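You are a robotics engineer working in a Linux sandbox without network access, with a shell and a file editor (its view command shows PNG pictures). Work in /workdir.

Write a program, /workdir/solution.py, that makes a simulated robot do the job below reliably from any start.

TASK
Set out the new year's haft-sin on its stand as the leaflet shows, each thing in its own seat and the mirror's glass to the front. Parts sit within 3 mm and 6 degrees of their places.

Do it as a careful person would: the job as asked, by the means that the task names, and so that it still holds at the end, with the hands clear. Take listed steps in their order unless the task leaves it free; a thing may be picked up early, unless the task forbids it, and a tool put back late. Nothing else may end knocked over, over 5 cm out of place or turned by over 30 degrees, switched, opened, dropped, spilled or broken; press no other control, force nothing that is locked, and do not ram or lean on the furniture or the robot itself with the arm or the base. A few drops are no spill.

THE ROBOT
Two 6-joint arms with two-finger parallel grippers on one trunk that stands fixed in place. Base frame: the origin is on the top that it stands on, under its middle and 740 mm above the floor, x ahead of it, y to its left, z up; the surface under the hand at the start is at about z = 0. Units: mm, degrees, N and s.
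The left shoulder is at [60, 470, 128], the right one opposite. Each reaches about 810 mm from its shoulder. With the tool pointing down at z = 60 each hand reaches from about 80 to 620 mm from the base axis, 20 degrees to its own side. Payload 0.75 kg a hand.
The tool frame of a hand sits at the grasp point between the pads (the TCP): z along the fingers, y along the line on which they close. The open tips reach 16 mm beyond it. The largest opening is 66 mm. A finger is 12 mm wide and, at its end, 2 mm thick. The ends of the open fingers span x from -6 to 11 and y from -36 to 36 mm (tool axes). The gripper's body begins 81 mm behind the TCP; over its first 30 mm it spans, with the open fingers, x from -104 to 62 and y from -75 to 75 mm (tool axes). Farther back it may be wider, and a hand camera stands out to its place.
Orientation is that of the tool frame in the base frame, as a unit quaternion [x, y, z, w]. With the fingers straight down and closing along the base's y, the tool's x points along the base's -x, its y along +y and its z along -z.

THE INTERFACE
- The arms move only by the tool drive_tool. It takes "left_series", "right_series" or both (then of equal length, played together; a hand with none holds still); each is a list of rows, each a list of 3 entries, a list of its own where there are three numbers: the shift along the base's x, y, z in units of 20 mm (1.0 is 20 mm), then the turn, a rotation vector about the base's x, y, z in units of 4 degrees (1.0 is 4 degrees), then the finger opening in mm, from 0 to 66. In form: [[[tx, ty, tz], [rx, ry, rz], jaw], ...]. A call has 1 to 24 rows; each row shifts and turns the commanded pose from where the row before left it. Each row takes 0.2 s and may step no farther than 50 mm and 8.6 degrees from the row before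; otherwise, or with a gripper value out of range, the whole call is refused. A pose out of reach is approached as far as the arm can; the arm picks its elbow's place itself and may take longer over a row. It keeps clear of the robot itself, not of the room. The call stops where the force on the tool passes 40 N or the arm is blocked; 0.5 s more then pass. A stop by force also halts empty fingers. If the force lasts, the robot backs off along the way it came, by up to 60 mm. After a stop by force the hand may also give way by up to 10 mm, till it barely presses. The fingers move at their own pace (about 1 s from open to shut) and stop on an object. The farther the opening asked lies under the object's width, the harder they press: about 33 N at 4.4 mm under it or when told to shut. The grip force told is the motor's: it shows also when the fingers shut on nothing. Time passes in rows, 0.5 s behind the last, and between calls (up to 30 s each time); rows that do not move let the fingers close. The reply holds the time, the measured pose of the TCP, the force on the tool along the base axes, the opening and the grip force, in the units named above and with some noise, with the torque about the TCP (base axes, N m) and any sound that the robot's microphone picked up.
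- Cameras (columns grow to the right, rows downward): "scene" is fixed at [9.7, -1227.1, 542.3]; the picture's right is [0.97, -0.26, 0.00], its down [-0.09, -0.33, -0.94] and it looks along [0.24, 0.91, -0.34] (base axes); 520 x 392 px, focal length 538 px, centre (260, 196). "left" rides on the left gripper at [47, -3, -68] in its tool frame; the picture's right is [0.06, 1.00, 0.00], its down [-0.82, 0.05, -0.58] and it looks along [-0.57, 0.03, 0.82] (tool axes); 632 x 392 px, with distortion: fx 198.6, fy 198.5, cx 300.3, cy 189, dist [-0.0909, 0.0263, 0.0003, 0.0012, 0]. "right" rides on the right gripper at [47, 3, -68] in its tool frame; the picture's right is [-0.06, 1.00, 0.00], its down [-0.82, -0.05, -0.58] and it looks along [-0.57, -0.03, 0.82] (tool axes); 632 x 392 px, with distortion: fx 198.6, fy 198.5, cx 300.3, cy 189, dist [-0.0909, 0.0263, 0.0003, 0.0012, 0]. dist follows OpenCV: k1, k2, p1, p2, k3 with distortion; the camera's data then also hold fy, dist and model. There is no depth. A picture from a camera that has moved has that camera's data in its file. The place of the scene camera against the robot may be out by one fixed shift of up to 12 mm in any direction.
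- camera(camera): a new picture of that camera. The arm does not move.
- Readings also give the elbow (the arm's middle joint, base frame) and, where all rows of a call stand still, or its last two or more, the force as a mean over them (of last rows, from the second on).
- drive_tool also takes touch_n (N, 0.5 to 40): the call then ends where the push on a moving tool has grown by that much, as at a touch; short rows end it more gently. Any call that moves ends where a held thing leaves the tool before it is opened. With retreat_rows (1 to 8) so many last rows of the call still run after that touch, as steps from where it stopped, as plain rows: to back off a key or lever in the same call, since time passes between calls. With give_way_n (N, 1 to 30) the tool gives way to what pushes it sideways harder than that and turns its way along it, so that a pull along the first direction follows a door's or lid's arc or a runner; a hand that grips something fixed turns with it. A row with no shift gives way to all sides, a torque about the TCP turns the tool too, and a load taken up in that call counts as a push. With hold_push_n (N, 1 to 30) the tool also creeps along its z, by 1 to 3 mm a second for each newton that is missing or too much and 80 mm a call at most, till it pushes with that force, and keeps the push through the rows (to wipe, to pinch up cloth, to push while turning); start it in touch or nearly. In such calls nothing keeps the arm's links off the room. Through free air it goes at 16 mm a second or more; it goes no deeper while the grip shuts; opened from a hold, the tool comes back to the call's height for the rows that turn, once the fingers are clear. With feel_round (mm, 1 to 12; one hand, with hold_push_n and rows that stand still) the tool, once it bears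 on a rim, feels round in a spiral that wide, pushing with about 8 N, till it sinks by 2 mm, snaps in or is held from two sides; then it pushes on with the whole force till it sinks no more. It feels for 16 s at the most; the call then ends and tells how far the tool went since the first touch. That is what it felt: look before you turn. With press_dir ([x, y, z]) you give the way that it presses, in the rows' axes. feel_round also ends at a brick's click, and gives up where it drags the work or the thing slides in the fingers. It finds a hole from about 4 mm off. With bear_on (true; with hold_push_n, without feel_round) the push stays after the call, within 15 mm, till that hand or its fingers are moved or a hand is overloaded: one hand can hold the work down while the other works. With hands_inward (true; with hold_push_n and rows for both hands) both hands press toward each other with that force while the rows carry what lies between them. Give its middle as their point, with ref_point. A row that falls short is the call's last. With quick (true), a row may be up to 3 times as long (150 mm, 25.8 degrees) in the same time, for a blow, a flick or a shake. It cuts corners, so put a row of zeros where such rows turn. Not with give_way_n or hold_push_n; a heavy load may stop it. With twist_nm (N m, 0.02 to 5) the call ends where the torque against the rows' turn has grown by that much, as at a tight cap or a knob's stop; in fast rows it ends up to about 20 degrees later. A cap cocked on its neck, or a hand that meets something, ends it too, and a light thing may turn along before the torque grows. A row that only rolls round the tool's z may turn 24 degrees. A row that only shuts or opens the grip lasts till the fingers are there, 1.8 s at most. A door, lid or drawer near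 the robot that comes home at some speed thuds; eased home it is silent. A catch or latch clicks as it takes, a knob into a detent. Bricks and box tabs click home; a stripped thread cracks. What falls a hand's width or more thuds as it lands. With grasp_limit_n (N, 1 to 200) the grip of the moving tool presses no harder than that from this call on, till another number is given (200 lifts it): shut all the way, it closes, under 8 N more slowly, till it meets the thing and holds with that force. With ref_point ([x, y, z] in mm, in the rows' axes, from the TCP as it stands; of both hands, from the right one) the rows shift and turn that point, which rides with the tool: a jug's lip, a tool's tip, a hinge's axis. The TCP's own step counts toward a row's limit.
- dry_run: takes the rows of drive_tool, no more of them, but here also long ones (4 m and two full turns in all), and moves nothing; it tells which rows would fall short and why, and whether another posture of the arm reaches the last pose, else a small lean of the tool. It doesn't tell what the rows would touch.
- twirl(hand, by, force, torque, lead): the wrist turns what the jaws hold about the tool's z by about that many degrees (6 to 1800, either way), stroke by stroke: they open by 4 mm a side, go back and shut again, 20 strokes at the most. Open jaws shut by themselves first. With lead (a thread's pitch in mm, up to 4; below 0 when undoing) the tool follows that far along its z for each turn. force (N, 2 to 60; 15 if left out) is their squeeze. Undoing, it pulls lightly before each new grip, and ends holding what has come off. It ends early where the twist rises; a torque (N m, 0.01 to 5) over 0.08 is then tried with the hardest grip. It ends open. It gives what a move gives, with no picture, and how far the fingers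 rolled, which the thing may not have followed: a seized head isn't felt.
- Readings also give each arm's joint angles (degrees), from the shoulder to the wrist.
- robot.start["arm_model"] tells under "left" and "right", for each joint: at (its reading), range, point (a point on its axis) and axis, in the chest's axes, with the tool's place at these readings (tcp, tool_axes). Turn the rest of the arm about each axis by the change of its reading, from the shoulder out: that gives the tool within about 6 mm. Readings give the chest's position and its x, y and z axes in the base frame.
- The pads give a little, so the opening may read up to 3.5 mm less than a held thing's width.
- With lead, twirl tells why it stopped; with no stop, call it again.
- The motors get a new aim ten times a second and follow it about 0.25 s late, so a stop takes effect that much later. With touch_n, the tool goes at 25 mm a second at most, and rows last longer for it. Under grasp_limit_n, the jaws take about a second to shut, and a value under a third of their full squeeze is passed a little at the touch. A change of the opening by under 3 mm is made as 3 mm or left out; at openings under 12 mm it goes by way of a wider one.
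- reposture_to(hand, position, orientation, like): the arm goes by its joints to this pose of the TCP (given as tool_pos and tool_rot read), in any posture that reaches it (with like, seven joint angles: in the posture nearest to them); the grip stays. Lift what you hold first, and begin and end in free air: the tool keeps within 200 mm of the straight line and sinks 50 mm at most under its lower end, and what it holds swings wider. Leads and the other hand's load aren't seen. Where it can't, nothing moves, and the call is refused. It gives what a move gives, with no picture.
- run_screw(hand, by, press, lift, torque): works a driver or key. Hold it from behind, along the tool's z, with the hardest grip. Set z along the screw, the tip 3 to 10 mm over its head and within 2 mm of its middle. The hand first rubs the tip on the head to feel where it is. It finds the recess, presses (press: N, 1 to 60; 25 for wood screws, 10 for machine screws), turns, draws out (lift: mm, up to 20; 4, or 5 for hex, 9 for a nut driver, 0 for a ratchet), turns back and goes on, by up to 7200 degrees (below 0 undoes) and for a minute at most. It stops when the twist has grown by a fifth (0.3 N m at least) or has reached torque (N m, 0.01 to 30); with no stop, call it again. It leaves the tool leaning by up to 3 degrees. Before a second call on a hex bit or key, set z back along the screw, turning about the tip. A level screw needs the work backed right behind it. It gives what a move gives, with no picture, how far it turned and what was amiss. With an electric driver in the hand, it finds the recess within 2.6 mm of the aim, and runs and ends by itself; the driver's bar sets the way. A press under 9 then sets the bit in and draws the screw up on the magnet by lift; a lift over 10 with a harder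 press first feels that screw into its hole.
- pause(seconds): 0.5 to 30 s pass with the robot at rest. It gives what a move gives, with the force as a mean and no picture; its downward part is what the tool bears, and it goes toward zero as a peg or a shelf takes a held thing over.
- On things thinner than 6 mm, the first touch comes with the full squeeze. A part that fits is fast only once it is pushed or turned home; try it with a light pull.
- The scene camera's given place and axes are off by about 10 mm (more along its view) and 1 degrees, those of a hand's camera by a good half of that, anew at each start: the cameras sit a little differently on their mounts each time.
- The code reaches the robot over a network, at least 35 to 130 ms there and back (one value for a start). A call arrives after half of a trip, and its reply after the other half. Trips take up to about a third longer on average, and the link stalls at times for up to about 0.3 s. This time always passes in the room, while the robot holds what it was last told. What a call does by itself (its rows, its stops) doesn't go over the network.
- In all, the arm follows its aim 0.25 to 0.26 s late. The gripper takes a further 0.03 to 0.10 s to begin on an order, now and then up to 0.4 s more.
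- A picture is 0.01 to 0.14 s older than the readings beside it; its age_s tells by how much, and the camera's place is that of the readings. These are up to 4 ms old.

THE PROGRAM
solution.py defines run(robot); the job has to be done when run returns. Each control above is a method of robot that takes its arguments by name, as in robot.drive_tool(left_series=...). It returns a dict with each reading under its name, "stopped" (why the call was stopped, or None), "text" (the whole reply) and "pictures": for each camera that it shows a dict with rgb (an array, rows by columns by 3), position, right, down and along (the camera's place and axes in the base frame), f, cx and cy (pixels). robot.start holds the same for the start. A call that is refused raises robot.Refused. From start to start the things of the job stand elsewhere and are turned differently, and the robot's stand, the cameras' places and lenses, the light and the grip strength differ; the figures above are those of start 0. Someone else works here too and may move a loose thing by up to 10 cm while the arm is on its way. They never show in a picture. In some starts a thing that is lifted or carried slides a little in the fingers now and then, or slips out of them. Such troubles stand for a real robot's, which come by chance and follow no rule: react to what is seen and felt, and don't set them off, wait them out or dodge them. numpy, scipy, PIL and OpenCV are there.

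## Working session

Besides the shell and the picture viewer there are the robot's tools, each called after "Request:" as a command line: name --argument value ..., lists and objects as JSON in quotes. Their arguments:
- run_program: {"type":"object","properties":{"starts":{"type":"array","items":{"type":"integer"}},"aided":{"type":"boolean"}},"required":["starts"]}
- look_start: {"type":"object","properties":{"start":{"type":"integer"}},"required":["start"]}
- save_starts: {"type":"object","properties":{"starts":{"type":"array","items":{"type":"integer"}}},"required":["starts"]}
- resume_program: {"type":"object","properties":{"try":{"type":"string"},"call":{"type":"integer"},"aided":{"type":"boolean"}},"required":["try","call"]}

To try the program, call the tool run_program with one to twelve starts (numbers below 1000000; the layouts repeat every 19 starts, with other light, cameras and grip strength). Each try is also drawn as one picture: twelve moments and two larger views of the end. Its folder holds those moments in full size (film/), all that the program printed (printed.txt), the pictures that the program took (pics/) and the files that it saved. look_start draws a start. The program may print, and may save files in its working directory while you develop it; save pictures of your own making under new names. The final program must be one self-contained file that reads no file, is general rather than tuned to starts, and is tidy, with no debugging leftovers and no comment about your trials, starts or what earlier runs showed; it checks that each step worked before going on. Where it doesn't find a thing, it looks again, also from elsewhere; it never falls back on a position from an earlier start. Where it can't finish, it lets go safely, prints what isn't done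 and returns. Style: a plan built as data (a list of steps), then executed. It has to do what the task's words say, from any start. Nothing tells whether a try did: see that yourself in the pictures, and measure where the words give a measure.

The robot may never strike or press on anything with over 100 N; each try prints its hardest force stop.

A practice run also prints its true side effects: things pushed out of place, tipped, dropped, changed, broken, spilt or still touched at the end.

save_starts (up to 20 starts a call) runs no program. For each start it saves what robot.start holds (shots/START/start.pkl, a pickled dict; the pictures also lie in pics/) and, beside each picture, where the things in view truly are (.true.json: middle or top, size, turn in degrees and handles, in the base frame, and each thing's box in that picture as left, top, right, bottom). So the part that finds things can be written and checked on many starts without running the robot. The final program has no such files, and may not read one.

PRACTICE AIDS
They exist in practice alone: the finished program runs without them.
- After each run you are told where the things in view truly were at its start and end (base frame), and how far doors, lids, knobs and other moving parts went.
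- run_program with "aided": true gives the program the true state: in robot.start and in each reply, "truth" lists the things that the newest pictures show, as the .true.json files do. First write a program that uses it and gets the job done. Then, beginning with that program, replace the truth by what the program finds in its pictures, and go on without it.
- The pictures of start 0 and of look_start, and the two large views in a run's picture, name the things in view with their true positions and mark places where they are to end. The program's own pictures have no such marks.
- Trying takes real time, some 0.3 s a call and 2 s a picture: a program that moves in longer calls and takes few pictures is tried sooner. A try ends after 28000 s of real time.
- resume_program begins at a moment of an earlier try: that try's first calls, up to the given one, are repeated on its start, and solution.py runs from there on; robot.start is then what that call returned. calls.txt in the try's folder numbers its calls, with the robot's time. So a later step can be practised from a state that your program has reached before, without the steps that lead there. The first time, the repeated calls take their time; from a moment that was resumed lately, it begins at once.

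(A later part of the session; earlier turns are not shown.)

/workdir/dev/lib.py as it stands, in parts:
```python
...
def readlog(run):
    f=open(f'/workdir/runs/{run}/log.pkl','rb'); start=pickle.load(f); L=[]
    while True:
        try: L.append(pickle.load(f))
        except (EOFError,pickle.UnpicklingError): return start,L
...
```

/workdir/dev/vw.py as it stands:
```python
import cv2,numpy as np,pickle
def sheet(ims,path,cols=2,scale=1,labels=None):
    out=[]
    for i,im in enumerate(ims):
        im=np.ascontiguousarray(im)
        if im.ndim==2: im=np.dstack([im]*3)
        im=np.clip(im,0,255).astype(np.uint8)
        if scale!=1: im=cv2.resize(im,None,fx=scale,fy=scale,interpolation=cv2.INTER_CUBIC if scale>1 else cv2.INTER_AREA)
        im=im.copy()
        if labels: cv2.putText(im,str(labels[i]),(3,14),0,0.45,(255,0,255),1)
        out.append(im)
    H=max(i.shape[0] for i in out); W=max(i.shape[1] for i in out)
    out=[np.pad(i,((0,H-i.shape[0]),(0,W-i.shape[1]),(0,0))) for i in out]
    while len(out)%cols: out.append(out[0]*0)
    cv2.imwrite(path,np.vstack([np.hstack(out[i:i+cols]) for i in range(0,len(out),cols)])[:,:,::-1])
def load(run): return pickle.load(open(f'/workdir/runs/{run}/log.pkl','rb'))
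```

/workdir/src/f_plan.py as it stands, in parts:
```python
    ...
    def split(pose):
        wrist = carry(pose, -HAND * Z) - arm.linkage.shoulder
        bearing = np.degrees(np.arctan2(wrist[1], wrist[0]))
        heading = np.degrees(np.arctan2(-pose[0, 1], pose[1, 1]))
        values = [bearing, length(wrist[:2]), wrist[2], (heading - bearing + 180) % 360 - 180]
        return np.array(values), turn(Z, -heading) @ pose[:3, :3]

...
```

```bash
cd /workdir; mkdir -p keep; for s in 2 3 7 11; do cp -r runs/027_start$s keep/ ; done; du -sh keep; cat dev/x_top.py; cat dev/steps.py; cat dev/rec.py dev/resume.py; python dev/steps.py 027
```

```text
445M	keep
_perform=Job.perform
def topple(J,step,rng):
    th=J.thing_for(step); k=th.kind; note('STEP','drop',step.name)
    grip,price=grips(th); take=np.array([J.stances_at(a,th,Seat(settled(th)),grip)[1]+price for a in J.arms]); side,n=np.unravel_index(take.argmin(),take.shape); arm=J.arms[side]
    J.pick(arm,th,grip[n])
    for _ in range(200):
        h=rng.uniform(0,360); T=nudged(arm.tool,np.r_[rng.uniform(-25,25,2),rng.uniform(-10,5) if k is not CANDLE else rng.uniform(-10,0),turn(Z,h)@X*rng.uniform(45,65)],PINCH)
        if k is CANDLE: T=shifted(T,(-0,rng.choice([-45,45]),0))
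        if strain(arm,T[None])[0]<12 and clearance(*body_balls(arm,arm.joints_for(T)[None],OPEN),J.obstacles(arm))[0]>8:
            try: J.travel(arm,T); break
            except NoWay: pass
    else: note('TROUBLE','no drop pose')
    arm.set_jaw(min(k.width+20,OPEN)); arm.load=None; J.lost.append(th); robot=arm.robot; robot.pause(seconds=2); robot.camera(camera='scene'); note('  dropped',truth(k,th.pose))
    arm.glide(shifted(arm.tool,Z*40))
def perform(J,step,direct=True):
    if not hasattr(J,'rng'):
        J.seed=int(abs(J.arms[0].robot.start['left_tool_pos'][0])*10); J.rng=np.random.default_rng(J.seed); J.dropped=set()
    if direct and step.kind.round and step.name not in J.dropped and J.rng.random()<.5:
        try: topple(J,step,J.rng)
        except Trouble as e: note('TROUBLE','drop',e)
        with suppress(Trouble): J.recover()
    J.dropped.add(step.name)
    _perform(J,step,direct)
Job.perform=perform
"""steps.py RUN...: one line a step: seconds, picks, aims, line-ups, lowerings, verdicts"""
import sys,re,glob
for pat in sys.argv[1:]:
  for d in sorted(glob.glob('/workdir/runs/'+pat+'*')):
    t=open(d+'/dbg.txt').read(); parts=re.split(r'(?m)^(?=\d+/\d+ STEP)',t); print('==',d[14:],*re.findall(r'sightings (.*)',t)[:1],len(re.findall(' found ',parts[0])),'found',*re.findall(r'end cpu.*',t))
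    for p in parts[1:]:
        ts=re.findall(r'(?m)^\d+/(\d+)',p); n=lambda w:len(re.findall(' '+w+' ',p))
        ch=re.findall(r'choose .*?(left|right) (\S+) direct.*?lean (\d+)',p)
        ck=re.findall(r'check (\S+) (\d+) (\S+) \[([^\]]*)\] \[([^\]]*)\] ?(.*)',p)
        f=lambda s:','.join('%.1f'%float(x) for x in s.split())
        print(p.split('\n')[0].split('STEP ')[1][:9].ljust(9),p.split('/')[0],'%ds'%(int(ts[-1])-int(ts[0])),'+'.join(c[0][0]+c[2] for c in ch),'a%d l%d d%d c%d k%d'%(n('aim'),n('line'),n('down'),n('caught'),n('check')),*['%s %s [%s] %s'%(c[0],c[2],f(c[4]),c[5]) for c in ck[-1:]],*re.findall(r'((?:TROUBLE|STRUCK|neighbour) .{,60})',p))
    if 'Traceback' in t: print(t[t.index('Traceback'):][-900:])
import pickle,traceback,time
np.set_printoptions(precision=2,suppress=True,linewidth=200)
class Rec:
    now=0; calls=0; truth=None
    def __init__(s,r):
        s._r=r; s.start=r.start; s.Refused=r.Refused; s.f=open('log.pkl','wb'); pickle.dump(r.start,s.f); Rec.truth=r.start.get('truth')
    def __getattr__(s,name):
        def call(**kw):
            o=getattr(s._r,name)(**kw); Rec.now=o.get('t',Rec.now); Rec.calls+=1; Rec.last=o
            if 'truth' in o: Rec.truth=o['truth']
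            e=dict(o); e['pictures']={k:{a:b for a,b in p.items() if a!='rgb'} for k,p in o.get('pictures',{}).items()}
            pickle.dump((name,kw,e),s.f); s.f.flush(); return o
        return call
def note(*a):
    with open('dbg.txt','a') as f: print('%d/%.0f'%(Rec.calls,Rec.now),*[('%.2f'%x if isinstance(x,(float,np.floating)) else x) for x in a],file=f)
def recorded(run):
    def wrapped(robot):
        try: run(Rec(robot))
        except Exception: note(traceback.format_exc()); raise
        note('end cpu',time.process_time())
    return wrapped
def truth(kind,pose):
    T=Rec.truth
    if isinstance(T,dict): T=T.get('things')
    if not T: return ''
    key={'red egg':'red wooden','blue egg':'blue wooden','candle':'red candle'}.get(kind.name,kind.name)
    c=[t for t in T if key in t['name'] and 'holder' not in t['name']]
    if not c: return 'T-'
    t=min(c,key=lambda t:length(np.array(t['centre'][:2])-pose[:2,3]))
    return 'T %g,%g,%g t%g'%(*t['centre'][:2],t['foot_top_z'][0],t['tilt'])
def dump(arm):
    J=Rec.job
    with open('state.pkl','ab') as f: pickle.dump((Rec.calls,dict(stand=J.stand,holders=J.holders,homes=[t.home for t in J.things],things=[(t.kind.name,t.pose) for t in J.things],done={k:J.things.index(t) for k,t in getattr(J,'done',{}).items() if t in J.things},arms=[dict(joints=a.joints,opening=a.opening,flaws=a.flaws,correction=a.correction,adrift=a.adrift,sag=a.sag,grip=a.grip,first_grip=a.first_grip,load=J.things.index(a.load) if a.load else None) for a in J.arms])),f)
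def resumed(robot,run,call):
    """the job as it stood at a picture of an earlier try"""
    f=open(f'/workdir/runs/{run}/state.pkl','rb')
    while True:
        k,S=pickle.load(f)
        if k==call: break
    f=open(f'/workdir/runs/{run}/log.pkl','rb'); start=pickle.load(f); L=[pickle.load(f) for _ in range(call)]
    J=Job.__new__(Job); J.arms=[]; Rec.job=J
    J.stand=S['stand']; J.surveyed=True; J.holders=S['holders']; J.lost=[]; J.shunned=[]
    J.things=[Thing(next(k for k in KINDS if k.name==n),p) for n,p in S['things']]; J.done={k:J.things[i] for k,i in S['done'].items()}
    for t,h in zip(J.things,S['homes']): t.home=h
    for side,d in zip(('left','right'),S['arms']):
        a=Arm.__new__(Arm); a.robot,a.side=robot,side; m=start['arm_model'][side]
        a.linkage=Linkage(np.add(start['chest position'],m['point'][1]),np.sign(m['axis'][0][2])); a.sag=np.zeros(6); a.jaw=OPEN; a.load=None; first=True
        for n,kw,o in L:
            if n=='pause' and first: a.read(o); q0=a.joints
            if n=='camera' and kw['camera']==side and first: a.mount=inverse(a.linkage.forward(q0))@camera_pose(o['pictures'][side]); first=False
            if n=='reposture_to' and kw['hand']==side: a.command=frame(kw['position'],Rotation.from_quat(kw['orientation']).as_matrix())
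            if n=='drive_tool' and side+'_series' in kw:
                for t,r,a.jaw in kw[side+'_series']: a.command=nudged(a.command,np.r_[np.array(t)*20,np.array(r)*4])
                if o['stopped']: a.read(o); a.command=a.linkage.forward(a.joints)
        a.__dict__.update(d); a.load=None if d['load'] is None else J.things[d['load']]; J.arms.append(a)
    return J
== 027_start11 [(13, 6), (13, 6)] 16 found end cpu 123.63
blue egg  78 76s l20+l90 a2 l2 d1 c0 k0 TROUBLE the blue egg isn't where it was
left cand 103 36s l30 a2 l3 d1 c0 k1 0.90 104/108 [1.3,-1.9,0.2,-1.7,-0.4,-0.1] T 413,132,33 t0
drop righ 126 37s  a0 l0 d0 c0 k0
right can 145 89s l70+r5 a4 l11 d2 c0 k1 0.86 83/85 [0.5,0.8,0.8,-0.5,0.3,0.1] T 413,-111,33 t0
drop left 193 32s  a0 l0 d0 c0 k0
left cand 210 55s l70 a2 l3 d1 c1 k1 0.94 25/27 [-2.2,0.4,-2.2,0.5,-0.8,0.1] T 412,132,84 t0
right can 236 48s r15 a3 l10 d1 c0 k1 0.97 36/37 [-0.5,-0.2,-2.1,-0.9,1.4,-0.0] T 413,-111,84 t0
mirror Tr 267 52s r30 a2 l7 d1 c0 k1 0.93 192/193 [-0.6,-0.3,-0.1,0.1,0.5,-0.1] T 412,10,27 t0
oleaster  300 48s r5 a2 l6 d1 c0 k1 0.94 179/180 [-0.3,-0.2,0.3,0.0,-0.2,0.2] T 332,-66,15 t0
sprout bo 326 54s l15 a3 l10 d1 c0 k1 0.83 143/144 [0.2,-0.5,0.7,-0.7,-0.4,0.6] T 332,10,15 t0
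pudding b 358 221s r20+r50+r20+r20 a2 l2 d1 c0 k1 0.99 206/207 [-0.1,-0.6,0.5,-0.1,-0.3,-0.3] T 332,85,15 t0 TROUBLE right arm: the pudding bowl has slipped out TROUBLE the pudding bowl isn't where it was TROUBLE right arm: the pudding bowl has slipped out
blue egg  468 161s l40+l60+r50+r0 a4 l12 d2 c0 k1 0.85 75/76 [0.7,-0.4,-1.2,-0.1,-0.2,0.0] T 336,-132,29 t0 TROUBLE the left hand has no room for the blue egg TROUBLE left arm: the blue egg has slipped out
drop red  543 37s  a0 l0 d0 c0 k0
red egg T 560 134s l60+l50+l60+l0 a7 l15 d3 c0 k1 0.81 83/83 [-0.5,-0.5,-1.0,0.1,0.4,0.1] T 336,152,28 t1 TROUBLE the left arm has no clear way TROUBLE the left arm has no clear way
drop purp 628 40s  a0 l0 d0 c0 k0
purple bo 647 43s r0 a3 l12 d1 c0 k1 0.96 230/231 [0.6,-0.1,0.3,-0.4,-0.2,-0.4] T 263,-104,15 t0
coin bowl 678 45s l10 a2 l5 d1 c0 k1 0.97 228/149 [-0.5,0.9,-1.3,5.8,3.2,0.3] T 263,-29,15 t0
drop yell 703 34s  a0 l0 d0 c0 k0
yellow bo 721 31s l0 a2 l2 d1 c0 k1 0.90 224/226 [1.2,-0.9,0.2,-1.0,-0.1,-0.6] T 263,47,15 t0
sumac bow 741 47s r25 a2 l4 d1 c0 k1 0.94 194/195 [-0.8,-0.6,0.7,-0.1,-0.1,-0.7] T 262,124,15 t0
garlic Tr 768 38s r0 a2 l3 d1 c0 k1 1.00 49/49 [0.2,0.4,0.0,1.4,-1.4,-0.6] T 263,-104,27 t0
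apple Tru 789 44s l5 a2 l4 d1 c0 k1 0.91 64/68 [1.2,-0.4,1.2,1.4,2.3,0.1] T 265,47,27 t0
review    812 35s  a0 l0 d0 c0 k16 0.73 138/138 [2.0,-0.7,-0.0,-0.4,-0.6,-0.2] T 265,47,27 t0
== 027_start2 [(13, 6), (13, 6)] 16 found end cpu 81.58
blue egg  78 65s l25 a2 l3 d1 c0 k0 neighbour candle [506.35 -67.74   6.15] T 510,-65,6 t0
left cand 102 51s l5 a3 l17 d1 c0 k1 0.86 84/87 [-0.9,0.7,1.0,0.1,0.5,-0.2] T 411,133,33 t0
drop righ 138 34s  a0 l0 d0 c0 k0
right can 156 89s l80+r15 a5 l7 d2 c0 k1 0.87 80/81 [1.1,0.3,0.4,-0.1,0.0,-0.1] T 413,-112,33 t0
drop left 201 34s  a0 l0 d0 c0 k0
left cand 220 0s  a0 l0 d0 c0 k0 TROUBLE no way
drop righ 220 34s  a0 l0 d0 c0 k0
right can 237 0s  a0 l0 d0 c0 k0 TROUBLE no way
mirror Tr 237 68s r30 a3 l19 d1 c0 k1 0.97 185/185 [-0.0,0.2,-0.2,0.1,-0.0,0.3] T 412,11,27 t0
drop olea 282 42s  a0 l0 d0 c0 k0
oleaster  301 129s r80+r30+r15 a5 l12 d2 c0 k1 0.98 176/175 [0.4,0.8,0.3,-0.0,-0.1,0.5] T 332,-65,15 t0 TROUBLE right arm: the oleaster bowl has slipped out
sprout bo 367 45s l15 a2 l3 d1 c0 k1 0.86 140/141 [0.6,-0.0,0.7,-0.8,-0.5,-0.1] T 333,10,15 t0 neighbour yellow bowl [341.26 450.19   1.12] T 340,451,0 t0
pudding b 391 49s r20 a2 l3 d1 c0 k1 0.99 209/209 [-0.5,0.9,0.3,0.1,-0.3,-0.8] T 331,87,15 t0
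blue egg  415 37s r0 a2 l6 d1 c0 k1 0.85 73/74 [-0.1,0.3,0.9,-0.3,-0.0,0.0] T 336,-132,29 t0
red egg T 438 52s l0 a3 l12 d1 c0 k1 0.89 81/81 [0.3,-0.3,-0.6,-1.6,-0.4,0.1] T 336,152,28 t1
purple bo 470 37s r0 a2 l2 d1 c0 k1 0.97 210/211 [-0.2,-0.7,0.1,-0.2,-0.4,0.2] T 262,-105,15 t0
coin bowl 491 49s l15 a2 l5 d1 c0 k1 0.96 200/202 [-0.5,-0.9,0.3,-0.2,-0.5,0.1] T 261,-29,15 t0
drop yell 516 38s  a0 l0 d0 c0 k0
yellow bo 535 39s l0 a2 l5 d1 c0 k1 0.94 203/202 [-0.6,0.7,0.0,-0.8,-0.3,-0.3] T 261,49,15 t0
sumac bow 558 42s l15 a2 l5 d1 c0 k1 0.97 188/189 [0.5,-1.2,0.5,-0.7,-0.1,-0.4] T 263,123,15 t0
garlic Tr 584 41s r0 a2 l2 d1 c0 k1 1.00 39/38 [0.8,-0.8,-0.7,0.9,-0.1,39.1] T 262,-106,27 t0
apple Tru 605 52s l0 a3 l13 d1 c0 k1 0.81 51/54 [-0.6,1.9,2.7,0.0,0.7,0.0] T 261,50,27 t0
review    637 28s  a0 l0 d0 c0 k14 0.90 117/122 [0.1,0.7,-0.1,0.8,-0.2,-0.3] T 261,50,27 t0
left cand 649 0s  a0 l0 d0 c0 k0 TROUBLE no way
right can 649 15s  a0 l0 d0 c0 k0 TROUBLE no way
== 027_start3 [(13, 6), (13, 6)] 16 found end cpu 129.83
coin bowl 78 72s l15+l25 a3 l6 d1 c0 k0 TROUBLE the coin bowl isn't where it was
left cand 105 31s l5 a2 l2 d1 c0 k1 0.82 88/90 [-0.3,0.0,1.0,0.0,0.5,-0.0] T 412,132,33 t0
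drop righ 125 33s  a0 l0 d0 c0 k0
right can 142 101s l80+r20 a5 l14 d2 c0 k1 0.89 99/99 [0.9,0.9,0.6,-0.2,0.1,-0.1] T 413,-112,33 t0
left cand 197 45s l40 a2 l6 d1 c0 k1 0.97 66/68 [-0.9,1.2,0.5,1.1,0.6,0.1] T 412,132,84 t0
drop righ 222 44s  a0 l0 d0 c0 k0
right can 243 0s  a0 l0 d0 c0 k0 TROUBLE no way
mirror Tr 243 49s r30 a2 l5 d1 c0 k1 0.90 169/169 [-0.1,-0.3,-0.4,0.1,0.0,-0.1] T 412,10,27 t0
drop olea 273 54s  a0 l0 d0 c0 k0
oleaster  297 475s r30+r50+r30+l40+r40+r40+r20 a20 l68 d7 c0 k1 0.99 209/209 [-0.0,-0.1,0.7,-0.1,-0.1,-0.3] T 332,-66,15 t0 TROUBLE the right hand has no room for the oleaster bowl TROUBLE the right hand has no room for the oleaster bowl TROUBLE the oleaster bowl isn't where it was TROUBLE the oleaster bowl isn't where it was TROUBLE the oleaster bowl doesn't go into its seat
sprout bo 557 51s l15+l10 a0 l0 d0 c0 k0 TROUBLE the sprout bowl wasn't gripped TROUBLE left arm: the sprout bowl has slipped out TROUBLE left arm: refused: it found no way there; nothing moved TROUBLE left arm: refused: it found no way there; nothing moved TROUBLE left arm: refused: it found no way there; nothing moved TROUBLE left arm: refused: it found no way there; nothing moved TROUBLE left arm: refused: it found no way there; nothing moved TROUBLE left arm: refused: it found no way there; nothing moved TROUBLE left arm: refused: it found no way there; nothing moved
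pudding b 583 0s r25+r20+r40+r25+r10+r20+r5+r40+r25 a0 l0 d0 c0 k0 TROUBLE left arm: refused: it found no way there; nothing moved TROUBLE left arm: refused: it found no way there; nothing moved TROUBLE left arm: refused: it found no way there; nothing moved TROUBLE left arm: refused: it found no way there; nothing moved TROUBLE left arm: refused: it found no way there; nothing moved TROUBLE left arm: refused: it found no way there; nothing moved TROUBLE left arm: refused: it found no way there; nothing moved TROUBLE left arm: refused: it found no way there; nothing moved TROUBLE left arm: refused: it found no way there; nothing moved
blue egg  583 0s l30+l0+l15+l15+l30+l0+l15+l15+l45 a0 l0 d0 c0 k0 TROUBLE left arm: refused: it found no way there; nothing moved TROUBLE left arm: refused: it found no way there; nothing moved TROUBLE left arm: refused: it found no way there; nothing moved TROUBLE left arm: refused: it found no way there; nothing moved TROUBLE left arm: refused: it found no way there; nothing moved TROUBLE left arm: refused: it found no way there; nothing moved TROUBLE left arm: refused: it found no way there; nothing moved TROUBLE left arm: refused: it found no way there; nothing moved TROUBLE left arm: refused: it found no way there; nothing moved
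red egg T 583 0s l0+l15+l15+l0+l15+l30+l15+l0+l15 a0 l0 d0 c0 k0 TROUBLE left arm: refused: it found no way there; nothing moved TROUBLE left arm: refused: it found no way there; nothing moved TROUBLE left arm: refused: it found no way there; nothing moved TROUBLE left arm: refused: it found no way there; nothing moved TROUBLE left arm: refused: it found no way there; nothing moved TROUBLE left arm: refused: it found no way there; nothing moved TROUBLE left arm: refused: it found no way there; nothing moved TROUBLE left arm: refused: it found no way there; nothing moved TROUBLE left arm: refused: it found no way there; nothing moved
purple bo 583 0s r0+r15+r15+l25+r0+r15+r30+l20+r15 a0 l0 d0 c0 k0 TROUBLE left arm: refused: it found no way there; nothing moved TROUBLE left arm: refused: it found no way there; nothing moved TROUBLE left arm: refused: it found no way there; nothing moved TROUBLE left arm: refused: it found no way there; nothing moved TROUBLE left arm: refused: it found no way there; nothing moved TROUBLE left arm: refused: it found no way there; nothing moved TROUBLE left arm: refused: it found no way there; nothing moved TROUBLE left arm: refused: it found no way there; nothing moved TROUBLE left arm: refused: it found no way there; nothing moved
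coin bowl 583 0s r0+l10+r15+r15+l10+l25+r30+r0+l10 a0 l0 d0 c0 k0 TROUBLE left arm: refused: it found no way there; nothing moved TROUBLE left arm: refused: it found no way there; nothing moved TROUBLE left arm: refused: it found no way there; nothing moved TROUBLE left arm: refused: it found no way there; nothing moved TROUBLE left arm: refused: it found no way there; nothing moved TROUBLE left arm: refused: it found no way there; nothing moved TROUBLE left arm: refused: it found no way there; nothing moved TROUBLE left arm: refused: it found no way there; nothing moved TROUBLE left arm: refused: it found no way there; nothing moved
yellow bo 583 0s l0+l15+l15+l0+l30+l15+l15+l0+l45 a0 l0 d0 c0 k0 TROUBLE left arm: refused: it found no way there; nothing moved TROUBLE left arm: refused: it found no way there; nothing moved TROUBLE left arm: refused: it found no way there; nothing moved TROUBLE left arm: refused: it found no way there; nothing moved TROUBLE left arm: refused: it found no way there; nothing moved TROUBLE left arm: refused: it found no way there; nothing moved TROUBLE left arm: refused: it found no way there; nothing moved TROUBLE left arm: refused: it found no way there; nothing moved TROUBLE left arm: refused: it found no way there; nothing moved
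drop suma 583 0s  a0 l0 d0 c0 k0 TROUBLE drop left arm: refused: it found no way there; nothing moved
sumac bow 583 0s r25+r20+l30+l20+r40+r10+r25+r5+l45 a0 l0 d0 c0 k0 TROUBLE left arm: refused: it found no way there; nothing moved TROUBLE left arm: refused: it found no way there; nothing moved TROUBLE left arm: refused: it found no way there; nothing moved TROUBLE left arm: refused: it found no way there; nothing moved TROUBLE left arm: refused: it found no way there; nothing moved TROUBLE left arm: refused: it found no way there; nothing moved TROUBLE left arm: refused: it found no way there; nothing moved TROUBLE left arm: refused: it found no way there; nothing moved TROUBLE left arm: refused: it found no way there; nothing moved
review    583 0s  a0 l0 d0 c0 k0
== 027_start7 [(12, 6), (13, 6)] 16 found end cpu 103.02
drop left 78 58s  a0 l0 d0 c0 k0
left cand 96 90s l50+l30 a6 l19 d2 c0 k1 0.87 96/97 [2.4,-0.2,-0.5,-0.2,-0.7,0.0] T 413,132,33 t0
right can 152 35s r5 a2 l2 d1 c0 k1 0.80 68/73 [-0.5,0.0,1.9,0.4,-0.5,-0.1] T 412,-112,33 t0
drop left 173 31s  a0 l0 d0 c0 k0
left cand 190 47s r80 a2 l6 d1 c1 k1 0.97 31/31 [-0.9,2.1,-2.4,1.6,0.1,0.1] T 413,132,84 t0
right can 217 42s r15 a3 l9 d1 c0 k1 1.00 36/38 [-0.6,0.2,-2.3,-0.9,1.0,-0.0] T 411,-112,84 t0
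mirror Tr 245 53s r30 a3 l9 d1 c0 k1 0.93 169/169 [-0.1,-0.2,-0.2,0.2,-0.2,-0.5] T 412,10,27 t0
oleaster  281 38s r5 a2 l2 d1 c0 k1 0.96 167/169 [0.2,0.9,0.9,-0.5,-0.5,-0.3] T 332,-65,15 t0
sprout bo 303 42s l15 a2 l3 d1 c0 k1 0.85 138/141 [0.2,0.6,0.6,-0.6,-0.3,0.3] T 332,11,15 t0
drop pudd 326 49s  a0 l0 d0 c0 k0
pudding b 350 116s  a0 l0 d0 c0 k0 TROUBLE not found
drop blue 424 40s  a0 l0 d0 c0 k0
blue egg  441 94s l60+r0 a4 l8 d2 c0 k1 0.82 72/71 [-0.3,0.2,1.2,0.3,1.8,0.1] T 336,-132,28 t1
drop red  489 45s  a0 l0 d0 c0 k0
red egg T 511 80s l60+l0 a4 l8 d2 c0 k1 0.87 78/79 [0.1,-0.5,-0.2,-0.1,0.7,-0.3] T 336,152,28 t0
purple bo 555 43s r0 a2 l7 d1 c0 k1 0.97 214/215 [0.3,0.1,0.7,-0.3,-0.3,0.3] T 262,-104,15 t0
coin bowl 582 45s l10 a2 l4 d1 c0 k1 0.97 195/195 [-0.9,0.1,0.3,0.1,-0.4,1.2] T 261,-28,15 t0
yellow bo 607 41s l0 a3 l11 d1 c0 k1 0.91 187/189 [0.7,0.1,-0.2,-1.4,-0.4,-0.1] T 262,48,15 t0
drop suma 636 69s  a0 l0 d0 c0 k0
sumac bow 665 255s r50+l5 a26 l90 d8 c0 k1 0.97 187/189 [-0.9,0.5,0.1,-1.1,0.4,0.8] T 261,126,15 t0 TROUBLE the sumac bowl doesn't go into its seat TROUBLE right arm: stopped in row 5 (right hand): the force on the t
garlic Tr 843 38s r0 a2 l2 d1 c0 k1 1.00 43/42 [-0.2,-0.2,-0.0,-0.1,0.4,-0.1] T 262,-103,27 t0
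apple Tru 864 42s l0 a3 l6 d1 c0 k1 0.84 53/59 [-0.3,-0.4,1.9,0.5,0.7,0.3] T 263,48,27 t0
review    889 40s  a0 l0 d0 c0 k17 0.78 97/99 [0.2,-1.1,-0.3,-0.3,0.2,0.3] T 263,48,27 t0 STRUCK blue egg
pudding b 906 123s  a0 l0 d0 c0 k0 TROUBLE not found
blue egg  981 41s r5 a2 l3 d1 c0 k1 0.80 72/75 [-0.5,-0.2,2.5,0.2,-0.4,0.1] T 336,-131,28 t1
```

```bash
cd /workdir; cat dev/fake.py dev/fake_top.py dev/lib.py dev/build.py
```

```text
"""kinematic dry run of the planner over the layouts"""
import sys,time,json,glob; sys.path.insert(0,'/workdir/dev')
import lib
from lib import *
KEY={'red egg':'red wooden','blue egg':'blue wooden','candle':'red candle'}
def layout(n):
    T={}
    for f in glob.glob(f'/workdir/shots/{n}/pics/*.true.json'):
        for t in json.load(open(f))['things']: T[(t['name'],*t['centre'][:2])]=t
    T=list(T.values())
    try: T=json.load(open('/workdir/dev/layouts.json'))[str(n)]
    except Exception: pass
    things=[Thing(k,frame((*t['centre'][:2],max(t['foot_top_z'][0],0)))) for t in T for k in KINDS if KEY.get(k.name,k.name) in t['name'] and 'holder' not in t['name']]
    y0=[t.place[1]+285 for t in things if t.kind is MIRROR][0]
    return things,level_pose(336,y0,0)
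class Fake:
    def __init__(s,n):
        s.start=pickle.load(open(f'/workdir/shots/{n}/start.pkl','rb')); s.rows=0
    def pause(s,**k): return s.start
    def camera(s,camera): return s.start
def send(self,commands,jaw=None,still=2,**o):
    self.jaw=self.jaw if jaw is None else min(jaw,OPEN); self.opening=self.jaw if self.jaw else (self.load.kind.width if self.load else W[0])
    self.robot.rows+=len(commands)+still+3
def steer(self,path,still=2,free=True):
    path=np.atleast_2d(path); self.joints=path[-1]; send(self,path)
W=[0]
Arm.send=send; Arm.steer=steer; Arm.look=lambda s: type('V',(),dict(tool=s.tool,joints=s.joints))()
Arm.reposture=lambda s,p:setattr(s,'adrift',False)
def watch(s,v,t,*a,**k): W[0]=t.kind.width; return True
def watch_load(s,arm,v,*a): arm.load.pose=arm.tool@arm.grip; return True
Job.watch=watch; Job.watch_neighbours=lambda *a:None; Job.watch_load=watch_load; Job.look_by_stand=lambda s,a:a.look(); Job.check=lambda *a:True; Job.sits=lambda *a:True; Job.unhidden=lambda *a:None
Job.press_home=lambda s,arm,w,seat,bottom:(arm.lower(arm.grip[:3,3],bottom),True)[1]
Job.search_table=lambda s:None; Job.survey=lambda s:None
lib.measure=lambda looks,kind,guess,*a,**k:Fit(guess,None,100,1.)
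lib.truth=lambda *a:''
log=[]
lib.note=lambda *a:log.append(a)
lib.print=lambda *a:None
if __name__=='__main__':
  for n in map(int,sys.argv[2:]):
      t0=time.time(); R=Fake(n); J=Job(R); J.things,J.stand=layout(n); J.surveyed=True; out=[]; log.clear()
      J.holders=[slab(t.pose,*HOLDERS[t.kind]) for t in J.things if t.kind in HOLDERS]
      for arm in J.arms: arm.joints=arm.joints_for(J.aside(arm))
      nm=len(J.missing())
      try: J.work()
      except Trouble as e: print('GIVE UP',e)
      J.finish(); cur=''
      for l in log:
          if l[0]=='STEP': out.append('  '+l[1][:7]+':'); cur=l[1]
          if l[0]=='choose': out.append('%s%.0f/%.0f>'%(l[2][0],l[3],l[7]))
          if l[0]=='TROUBLE': out.append(' !!%s '%l[1])
          if l[0]=='  route' and l[2]<-.5: out.append(' sp%.0f'%l[2])
          if sys.argv[1] in cur: print(*[("%.2f"%x if isinstance(x,(float,np.floating)) else x) for x in l])
      print(n,'y0',J.stand[1,3],'miss',nm,'undone',16-len(J.done),'%.0fs cpu, %d s sim |'%(time.time()-t0,R.rows*.2),''.join(out),flush=True)
"""fake_top.py PATTERN seed0 seed1: planner on toppled things"""
from fake import *
import fake
def case(seed,pat):
    rng=np.random.default_rng(seed); n=int(rng.integers(19)); R=Fake(n); J=Job(R); J.things,J.stand=layout(n); J.surveyed=True
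    J.holders=[slab(t.pose,*HOLDERS[t.kind]) for t in J.things if t.kind in HOLDERS]
    for arm in J.arms: arm.joints=arm.joints_for(J.aside(arm))
    steps=[s for s in PLAN if re.search(pat,s.name) and s.kind.round and s.kind not in J.missing()]
    if not steps: return
    step=steps[rng.integers(len(steps))]
    for s in PLAN[:PLAN.index(step)]:
        t=J.thing_for(s) or (J.things.append(Thing(s.kind,np.eye(4))) or J.things[-1]); t.pose=J.seat(s).pose; J.done[s.name]=t
    for t in J.things:
        if t not in J.done.values() and t.kind.stands and J.behind_stand(Step('',t.kind,0,0)):
            st=J.stops(t)
            if st: t.pose=st[0].pose
    th=J.thing_for(step); th.home=th.pose; k=th.kind; rests=[r for r in k.rests() if 30<angle_between(r[:3,2],Z)<125]
    for _ in range(200):
        p=th.home[:3,3]*[1,1,0]+np.r_[rng.uniform(-70,70,2),0]; y0=J.stand[1,3]; p[2]=6*(p[0]>205 and abs(p[1]-y0)<380)
        th.pose=shifted(rests[rng.integers(len(rests))],p); b=load_balls(k)
        if p[0]<545 and clearance(carry(th.pose,b[:,:3])[None],0,J.clutter(th)[1:])[0]>1: break
    ax=th.pose[:3,2]; desc='%d L%d %s (%.0f,%.0f) tilt %.0f head %.0f'%(seed,n,step.name,*th.middle[:2],angle_between(ax,Z),np.degrees(np.arctan2(ax[1],ax[0])))
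    log.clear(); t0=time.time(); J.perform(step); out=[]
    for l in log:
        if l[0]=='choose': out.append('%s%.0f/%.0f%s>'%(l[2][0],l[3],l[7],'' if l[5] else 'r' if l[9][2]>.99 else 'b'))
        if l[0]=='TROUBLE': out.append(' !!%s '%str(l[1]).replace('the ','')[:22])
        if l[0]=='  route' and l[2]<-2: out.append(' sp%.0f'%l[2])
        if VERB: print(*[("%.2f"%x if isinstance(x,(float,np.floating)) else x) for x in l])
    print('ok  ' if step.name in J.done else 'FAIL',desc,'%.0fs |'%(time.time()-t0),''.join(out)[:150],flush=True)
VERB=len(sys.argv)<4
for seed in range(int(sys.argv[2]),int(sys.argv[-1])+VERB): case(seed,sys.argv[1])
import glob,pickle,warnings,numpy as np
for f in sorted(glob.glob('/workdir/src/[a-z]_*.py')): exec(compile(open(f).read(),f,'exec'),globals())
from vw import sheet,load
from replay import Player,End
def note(*a):
    if LOUD[0]: print(*[("%.2f"%x if isinstance(x,(float,np.floating)) else x) for x in a])
LOUD=[True]
np.set_printoptions(precision=2,suppress=True,linewidth=200)
def mkview(l):
    v=View(l['pic'],None,l['o'][l['side']+'_opening']); p,R,tp,tR=l['cam']; v.pose=frame(p,R); v.tool=frame(tp,tR); return v
def show(view,items=(),box=None,sc=2,gam=1,free=None):
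    im=(255*np.clip(view.tones@inverse(TONES)*.8,0,1)**gam).astype(np.uint8)
    x0,y0,x1,y1=(0,0,*view.size) if box is None else [int(a) for a in box]
    im=cv2.warpAffine(im,np.array([[sc,0,-x0*sc],[0,sc,-y0*sc]],float),(int((x1-x0)*sc),int((y1-y0)*sc)),flags=cv2.INTER_CUBIC)
    for k,(shape,pose) in enumerate(items):
        P,n,pc=view.outline(shape,pose,view.inside if free is None else free)
        for u in view.project(carry(pose,P)) if len(P) else []:
            a=np.rint((u-[x0,y0])*sc).astype(int)
            if 0<=a[0]<im.shape[1] and 0<=a[1]<im.shape[0]: im[a[1]:a[1]+(2 if sc>1.5 else 1),a[0]:a[0]+(2 if sc>1.5 else 1)]=(0,255,0) if pc[0].colour not in('green','teal') else (255,0,255)
    return im
def around(view,P,half_mm):
    c=view.project(np.array(P,float)); h=half_mm*198/max(20,carry(inverse(view.pose),np.array(P,float))[2]); return [c[0]-h,c[1]-h,c[0]+h,c[1]+h],h
def shapefit(make,par,obs,spread,iters=(4,3,3,2,2,2),fixed=(),psig=3.):
    """obs: dicts with looks, pose; make(par,ob)->shape.  Refines par and the poses together."""
    par=dict(par); keys=[k for k in par if k not in fixed]; p0=dict(par)
    for ob in obs: ob.setdefault('anchor',ob['pose'].copy())
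    def dist(view,shape,pose,idx,pts):
        flat=[p for s in shape for p in [s]+s.decals]; H={id(p):px for p,px,_ in view.hulls(shape,pose)}; out=np.zeros(len(pts))
        for i in np.unique(idx):
            px=H.get(id(flat[i]))
            if px is None: continue
            s=np.roll(px,-1,0)-px; L=length(s,axis=1); g=L>1e-6; n=s[g,::-1]*[1,-1]/L[g,None]
            out[idx==i]=(pts[idx==i]@n.T-(px[g]*n).sum(1)).max(1)
        return out
    for reach in iters:
        Hs=np.eye(len(keys))/psig**2; bs=np.array([(p0[k]-par[k]) for k in keys])/psig**2; errs=[]
        for ob in obs:
            sh=make(par,ob); flat=[p for s in sh for p in [s]+s.decals]; M=[]
            for view,free in ob['looks']:
                P,n,pc=view.outline(sh,ob['pose'],free)
                if not len(P): continue
                px=view.project(carry(ob['pose'],P)); d,st=view.edges(px,n,np.array([p.dark for p in pc]),reach)
                M.append((view,np.array([flat.index(p) for p in pc]),px+n*d[:,None],np.minimum(st/.12,1)))
            ob['sol']=None
            if not M: continue
            f=lambda s,T:np.concatenate([dist(v,s,T,i,p) for v,i,p,w in M])
            e=f(sh,ob['pose']); W=np.concatenate([m[3] for m in M])/(1+(e/(.3*reach))**2)**2; errs.append(e); ob['share']=(abs(e)<.9).mean()
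            J=np.stack([(f(sh,nudged(ob['pose'],d*.05))-e)/.05 for d in np.eye(6)],1)
            Jg=np.stack([(f(make({**par,k:par[k]+.05},ob),ob['pose'])-e)/.05 for k in keys],1)
            Pr=np.diag(1/np.square(ob.get('spread',spread))); Ai=inverse(J.T@(J*W[:,None])+Pr); B=J.T@(Jg*W[:,None]); b=-J.T@(W*e)+Pr@offset(ob['anchor'],ob['pose'])
            Hs+=Jg.T@(Jg*W[:,None])-B.T@Ai@B; bs+=-Jg.T@(W*e)-B.T@Ai@b; ob['sol']=(Ai,B,b)
        dg=np.linalg.solve(Hs,bs)
        for k,x in zip(keys,dg): par[k]+=x
        for ob in obs:
            if ob['sol']: Ai,B,b=ob['sol']; ob['pose']=nudged(ob['pose'],Ai@(b-B@dg))
    e=np.concatenate(errs); sd=np.sqrt(np.diag(inverse(Hs)))
    print('share %.2f med %.2f'%((abs(e)<.9).mean(),np.median(abs(e))),' '.join('%s=%.2f(%.1f)'%(k,par[k],s) for k,s in zip(keys,sd)))
    return par
def readlog(run):
    f=open(f'/workdir/runs/{run}/log.pkl','rb'); start=pickle.load(f); L=[]
    while True:
        try: L.append(pickle.load(f))
        except (EOFError,pickle.UnpicklingError): return start,L
def q6(o,side): return np.array(o[side+'_joint angles'])[[0,1,3,4,5,6]]
def tool_read(o,side): return frame(o[side+'_tool_pos'],Rotation.from_quat(o[side+'_tool_rot']).as_matrix())
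import re,copy
class Past:
    """views of a recorded run, located with the calibration that it found"""
    def __init__(s,run):
        s.P=P=Player(run); s.arms={k:Arm(P,k) for k in ('left','right')}; s.txt=t=open(P.dir+'/dbg.txt').read()
        m=list(re.finditer(r'calibrated \[([^\]]*)\][^\n]*\n *\[\[([^\]]*)\]\s*\[([^\]]*)\]',t))[-1]; n=lambda x:np.array(x.split(),float)
        s.stand=level_pose(*n(m[1])); s.arms['left'].flaws=n(m[2]); s.arms['right'].flaws=n(m[3]); s.states={}
        try:
            f=open(P.dir+'/state.pkl','rb')
            while True: k,v=pickle.load(f); s.states[k]=v
        except (EOFError,FileNotFoundError,pickle.UnpicklingError): pass
    def calls(s,pat): return [int(l.split('/')[0]) for l in s.txt.splitlines() if re.search(pat,l)]
    def view(s,call):
        k=call-1; n,kw,o=s.P.L[k]; assert n=='camera',n; side=kw['camera']; arm=s.arms[side]; p=o['pictures'][side]; p=dict(p,rgb=cv2.imread(p['file'])[:,:,::-1].copy())
        j=k
        while side+'_opening' not in s.P.L[j][2]: j-=1
        v=arm.locate(View(p,arm.linkage.solve(camera_pose(p)@inverse(arm.mount)),s.P.L[j][2][side+'_opening'])); v.arm=arm; v.truth=o.get('truth'); return v
    def close(s,call):
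        v=s.view(call); v.pose,v.tool=v.arm.eye(),np.eye(4); return v
def nums(l,k): return np.array(re.findall(r'\[([^\]]*)\]',l)[k].split(),float)
def crop(v,items,P,half,size=300,**k):
    box,h=around(v,P,half); return show(v,items,box,size/2/h,**k)
def dump(a): pass
def truth(*a): return ''
class Rec: last={'left_finger_force':0,'right_finger_force':0}
def job_at(A,call):
    S=A.states[call]; J=Job.__new__(Job); J.arms=list(A.arms.values()); J.stand=S['stand']; J.surveyed=True; J.holders=S.get('holders',[]); J.lost=[]; J.shunned=[]
    J.things=[Thing(next(k for k in KINDS if k.name==n),p) for n,p in S['things']]; J.done={k:J.things[i] for k,i in S['done'].items()}
    for a,d in zip(J.arms,S['arms']): a.__dict__.update(d); a.load=None if d['load'] is None else J.things[d['load']]
    return J
import glob,sys,re
src=''.join(open(f).read() for f in sorted(glob.glob('/workdir/src/[a-z]_*.py')))
if sys.argv[1]=='final':
    src=''.join(l for l in src.splitlines(True) if not l.rstrip().endswith('#D'))
else:
    src+='\n\n'+open('/workdir/dev/rec.py').read()+open('/workdir/dev/resume.py').read()
    if sys.argv[1]!='dev': src+='\n\n'+open(sys.argv[1]).read()
    src+='\n\nrun=recorded(run)\n'
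open('/workdir/solution.py','w').write(src); compile(src,'solution.py','exec'); print(len(src.splitlines()),'lines')
```

```bash
cd /workdir; awk -F/ '$1>=555 && $1<=585' runs/027_start3/dbg.txt | head -40 | cut -c1-260; sed -n 570,590p runs/027_start3/calls.txt | cut -c1-250; python - <<'E'
import sys; sys.path.insert(0,'dev')
from lib import *
s,L=readlog('027_start3')
for k in range(565,584):
    if k>=len(L): break
    n,kw,o=L[k]
    if 'left_joint angles' in o: print(k+1,n,o['t'],o['left_tool_pos'],o['left_joint angles'],o['left_opening'],o['left_wrist_force'],o['stopped'])
    else: print(k+1,n,kw)
print(s['arm_model']['left'])
E
```

```text
557/1036   drift 0.96 751 [-0.06  0.04  0.15 -0.01 -0.05  0.09]
557/1036   check 0.99 311 209/209 [ 0.01 -0.11  0.6  -0.06 -0.12 -0.32] [-0.01 -0.15  0.66 -0.13 -0.13 -0.32] T 332,-66,15 t0
557/1036 STEP sprout bowl True
557/1036 choose sprout bowl left 1.77 direct True lean 15.00 [332.53   9.8   15.2 ] [0. 0. 1.]
557/1036   route right 5.85 [ 20.79 160.97] [332. -66.  95.] [332. -66. 105.] [ 280. -450.  260.] [ 280. -450.  260.]
559/1043   stance [1.04] [ 39.97 -37.56 161.85  12.91  45.97 -48.97]
559/1043   route left 1.00 [159.37  12.14] [279. 451. 259.] [279. 451. 259.] [154. 348. 105.] [154. 348. 105.]
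561/1048   watch sprout bowl 0.89 197 0.69 [-0.06  0.49 -0.9  -0.3  -0.04  1.13] [153.66 349.06  -0.34] T 152,349,0 t0
561/1048   stance [1.31] [ 66.14 -36.38 161.52 -16.    46.75  56.82]
562/1050   glide [-1.4  -1.91  0.03 -0.52  0.28 -0.43]
563/1051   glide [-0.72 -0.99  1.   -0.29  0.31  0.09]
564/1051   watch sprout bowl 0.86 209 0.61 [ 0.32 -0.24  0.29 -0.03 -0.04  0.67] [153.99 348.81  -0.05] T 152,349,0 t0
565/1053   glide [ -1.    -1.   -12.21  -0.16   0.36  -0.3 ]
566/1054   glide [  2.56  -3.46 -12.11  -0.76  -0.44   0.  ]
567/1056   glide [  6.59  -5.65 -13.02  -1.12  -1.25   0.34]
568/1057   shut 43.60 26.90
568/1057 TROUBLE the sprout bowl wasn't gripped
570/1062 choose sprout bowl left 2.37 direct True lean 10.00 [332.53   9.8   15.2 ] [0. 0. 1.]
570/1062   stance [0.] [ 51.15 -16.91 148.15   0.06  59.84   2.25]
570/1062   route left 1.36 [ 1.15 27.03] [142. 358.  99.] [142. 358. 105.] [158. 344. 105.] [158. 344. 103.]
572/1067   watch sprout bowl 1.00 96 0.80 [-5.34 -0.87 -0.06  0.15  0.08  0.47] [148.62 348.01  -0.12] T 147,348,0 t0
572/1067   stance [0.] [ 52.45 -17.45 148.63   0.42  59.88   3.81]
573/1069   glide [  7.85  -8.08 -10.04  -1.89  -2.57   0.24]
574/1071   glide [ 8.95 -9.78 -7.04 -2.37 -2.51  0.27]
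575/1073   glide [ 9.38 -9.59 -5.94 -2.48 -2.67  0.32]
576/1073   watch sprout bowl 0.90 123 0.69 [-0.08 -0.42 -0.1  -0.03 -0.03  0.58] [148.56 347.58  -0.22] T 147,348,0 t0
577/1075   glide [ 10.64 -13.47  -6.64  -2.99  -2.43   0.07]
578/1077   glide [  9.45 -11.59  -5.8   -2.54  -2.06   0.16]
579/1079   glide [  8.39 -10.78  -5.21  -2.62  -2.17  -0.21]
580/1081   shut 50.80 26.50
581/1083 TROUBLE left arm: the sprout bowl has slipped out
583/1087 TROUBLE left arm: refused: it found no way there; nothing moved
583/1087 TROUBLE left arm: refused: it found no way there; nothing moved
583/1087 TROUBLE left arm: refused: it found no way there; nothing moved
583/1087 TROUBLE left arm: refused: it found no way there; nothing moved
583/1087 TROUBLE left arm: refused: it found no way there; nothing moved
583/1087 TROUBLE left arm: refused: it found no way there; nothing moved
583/1087 TROUBLE left arm: refused: it found no way there; nothing moved
583/1087 STEP pudding bowl True
583/1087 choose pudding bowl right 4.09 direct True lean 25.00 [332.85  85.8   15.2 ] [0. 0. 1.]
570 1062.2 s drive_tool
571 1066.6 s drive_tool
572 1066.7 s camera
573 1068.9 s drive_tool
574 1070.7 s drive_tool
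575 1072.6 s drive_tool
576 1072.7 s camera
577 1075.4 s drive_tool
578 1077.3 s drive_tool
579 1079.1 s drive_tool
580 1080.6 s drive_tool
581 1083.3 s drive_tool
582 1084.7 s drive_tool
583 1087.2 s drive_tool
566 drive_tool 1054.5 [150.9, 354.1, 50.8] [39.8, -40.3, 0.0, 160.3, 11.5, 50.9, -47.4] 66.0 [0.7, -0.1, 2.3] None
567 drive_tool 1055.8 [147.1, 356.2, 51.7] [39.7, -41.0, 0.0, 160.3, 11.6, 52.6, -47.6] 66.0 [-2.4, -2.1, 1.4] None
568 drive_tool 1057.4 [147.3, 356.6, 51.6] [39.7, -41.0, 0.0, 160.3, 11.5, 52.6, -47.2] 43.6 [-1.9, 6.2, 2.0] None
569 drive_tool 1059.7 [147.2, 356.9, 51.7] [39.8, -41.0, 0.0, 160.3, 11.3, 52.6, -46.8] 55.6 [1.4, 2.1, -1.9] None
570 drive_tool 1062.2 [142.1, 360.3, 98.0] [39.9, -47.0, 0.0, 152.9, 9.8, 67.5, -43.7] 55.6 [1.4, 0.2, -4.4] None
571 drive_tool 1066.6 [153.2, 353.1, 116.1] [50.7, -26.9, 0.0, 138.8, 0.6, 81.4, 1.5] 65.6 [0.9, 0.0, 2.4] None
572 camera {'camera': 'left'}
573 drive_tool 1068.9 [146.1, 354.5, 95.4] [52.0, -25.4, 0.0, 142.2, 0.9, 77.3, 2.7] 65.6 [1.2, 0.8, 2.9] None
574 drive_tool 1070.7 [145.0, 356.1, 92.4] [52.3, -25.2, 0.0, 142.8, 0.6, 76.9, 3.1] 65.6 [1.5, 0.3, 2.7] None
575 drive_tool 1072.6 [144.6, 355.9, 91.3] [52.4, -24.9, 0.0, 142.9, 0.7, 76.7, 3.1] 65.6 [0.5, 0.4, 2.7] None
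576 camera {'camera': 'left'}
577 drive_tool 1075.4 [143.0, 359.4, 44.9] [52.6, -18.7, 0.0, 148.8, 0.4, 64.8, 3.5] 65.6 [2.3, 0.3, 2.7] None
578 drive_tool 1077.3 [144.1, 357.6, 44.1] [52.7, -18.6, 0.0, 148.8, 0.4, 64.1, 3.5] 65.6 [-3.1, 2.5, -0.3] None
579 drive_tool 1079.1 [145.2, 356.8, 43.5] [52.5, -18.1, 0.0, 148.6, 0.5, 64.0, 3.6] 65.6 [-3.1, 3.7, -0.1] None
580 drive_tool 1080.6 [145.2, 356.7, 43.6] [52.5, -18.1, 0.0, 148.5, 0.5, 64.1, 3.9] 50.8 [-0.3, 0.6, 0.3] None
581 drive_tool 1083.3 [139.3, 363.6, 84.3] [52.6, -23.5, 0.0, 144.0, 0.5, 77.2, 3.9] 0.0 [1.0, -0.1, 1.5] stopped in row 9 (left hand): the held thing left the tool; the commanded pose is now the measured one
582 drive_tool 1084.7 [139.3, 363.6, 84.3] [52.6, -23.5, 0.0, 144.0, 0.5, 77.2, 4.0] 12.0 [0.4, 1.4, -0.1] None
583 drive_tool 1087.2 [136.0, 365.5, 101.3] [52.6, -24.4, 0.0, 141.5, 0.8, 82.9, 4.0] 12.0 [1.1, 1.5, -3.8] None
{'at': [51.01, 11.88, 0.01, 75.51, 0.05, 93.84, 50.75], 'range': [[-175.0, 175.0], [-104.0, 70.0], [0.0, 0.0], [2.0, 178.0], [-175.0, 175.0], [-105.0, 126.0], [-175.0, 175.0]], 'point': [[60.0, 470.0, -48.0], [60.0, 470.0, 0.0], [60.0, 470.0, 0.0], [135.5, 376.7, 281.4], [261.2, 221.4, 290.5], [324.1, 143.8, 295.0], [322.6, 145.4, 190.3]], 'axis': [[0.0, 0.0, -1.0], [0.7773, 0.6291, 0.0], [0.0, 0.0, 0.0], [0.7773, 0.6291, 0.0], [-0.6285, 0.7765, -0.0456], [0.7773, 0.6291, -0.0008], [0.014, -0.016, 0.9998]], 'slides': [False, False, False, False, False, False, False], 'tcp': [321.3, 147.0, 95.3], 'tool_axes': [[-0.9999, 0.0038, 0.0133], [0.004, 0.9999, 0.016], [-0.0132, 0.016, -0.9998]]}
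```

```bash
cd /workdir; python - <<'E'
import sys; sys.path.insert(0,'dev')
from lib import *
s,L=readlog('027_start3')
for k in [559,561,562,564,565,566,569,570,572,573,582]:
    n,kw,o=L[k]
    print(k+1,n,[l for l in o['text'].split('\n') if not re.match(r'(left|right|chest|t:)',l)], o.get('left_joint angles'))
import collections
C=collections.Counter()
for d in sorted(glob.glob('runs/02[0-7]*')):
    try: s,L=readlog(d[5:])
    except Exception as e: print(d,e); continue
    for k,(n,kw,o) in enumerate(L):
        for l in o['text'].split('\n'):
            if not re.match(r'(left_|right_|chest|t:)',l):
                C[re.sub(r'[-\d.]+','#',l)[:150]]+=1
for k,v in C.most_common(40): print(v,k)
E
```

```text
560 drive_tool [] [39.9, -46.3, 0.0, 152.3, 9.6, 63.9, -43.9]
562 drive_tool [] [39.8, -44.9, 0.0, 155.0, 9.8, 59.9, -44.6]
563 drive_tool [] [39.9, -44.9, 0.0, 155.2, 10.1, 59.6, -45.2]
565 drive_tool [] [39.8, -40.1, 0.0, 160.3, 11.6, 49.7, -47.4]
566 drive_tool [] [39.8, -40.3, 0.0, 160.3, 11.5, 50.9, -47.4]
567 drive_tool [] [39.7, -41.0, 0.0, 160.3, 11.6, 52.6, -47.6]
570 drive_tool [] [39.9, -47.0, 0.0, 152.9, 9.8, 67.5, -43.7]
571 drive_tool [] [50.7, -26.9, 0.0, 138.8, 0.6, 81.4, 1.5]
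573 drive_tool [] [52.0, -25.4, 0.0, 142.2, 0.9, 77.3, 2.7]
574 drive_tool [] [52.3, -25.2, 0.0, 142.8, 0.6, 76.9, 3.1]
583 drive_tool [] [52.6, -24.4, 0.0, 141.5, 0.8, 82.9, 4.0]
3173 right joints allow a turn about the tool's z of: [#, #]
3083 left joints allow a turn about the tool's z of: [#, #]
3045 taken
136 stops so far: #, the hardest at # N
18 the right tool went since the first touch: [#, #, #]
9 stopped in row # (right hand): it sank and bears again, or is held from two sides; the commanded pose is now the measured one
3 the left tool went since the first touch: [#, #, #]
3 stopped in row # (left hand): it sank and bears again, or is held from two sides; the commanded pose is now the measured one
3 stopped in row # (left hand): the held thing left the tool; the commanded pose is now the measured one
3 stopped in row # (right hand): the held thing left the tool; the commanded pose is now the measured one
3 left hand out of reach, approached as far as the arm can: row # (row #: the arm would meet the robot's body; short by # mm and # degrees)
1 right hand out of reach, approached as far as the arm can: row # (row #: the arm is stretched; short by # mm and # degrees)
1 heard: thud
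1 stopped in row # (right hand): the force on the tool passed its limit at # N (the readings are from after the stop); the commanded pose is now the mea
```

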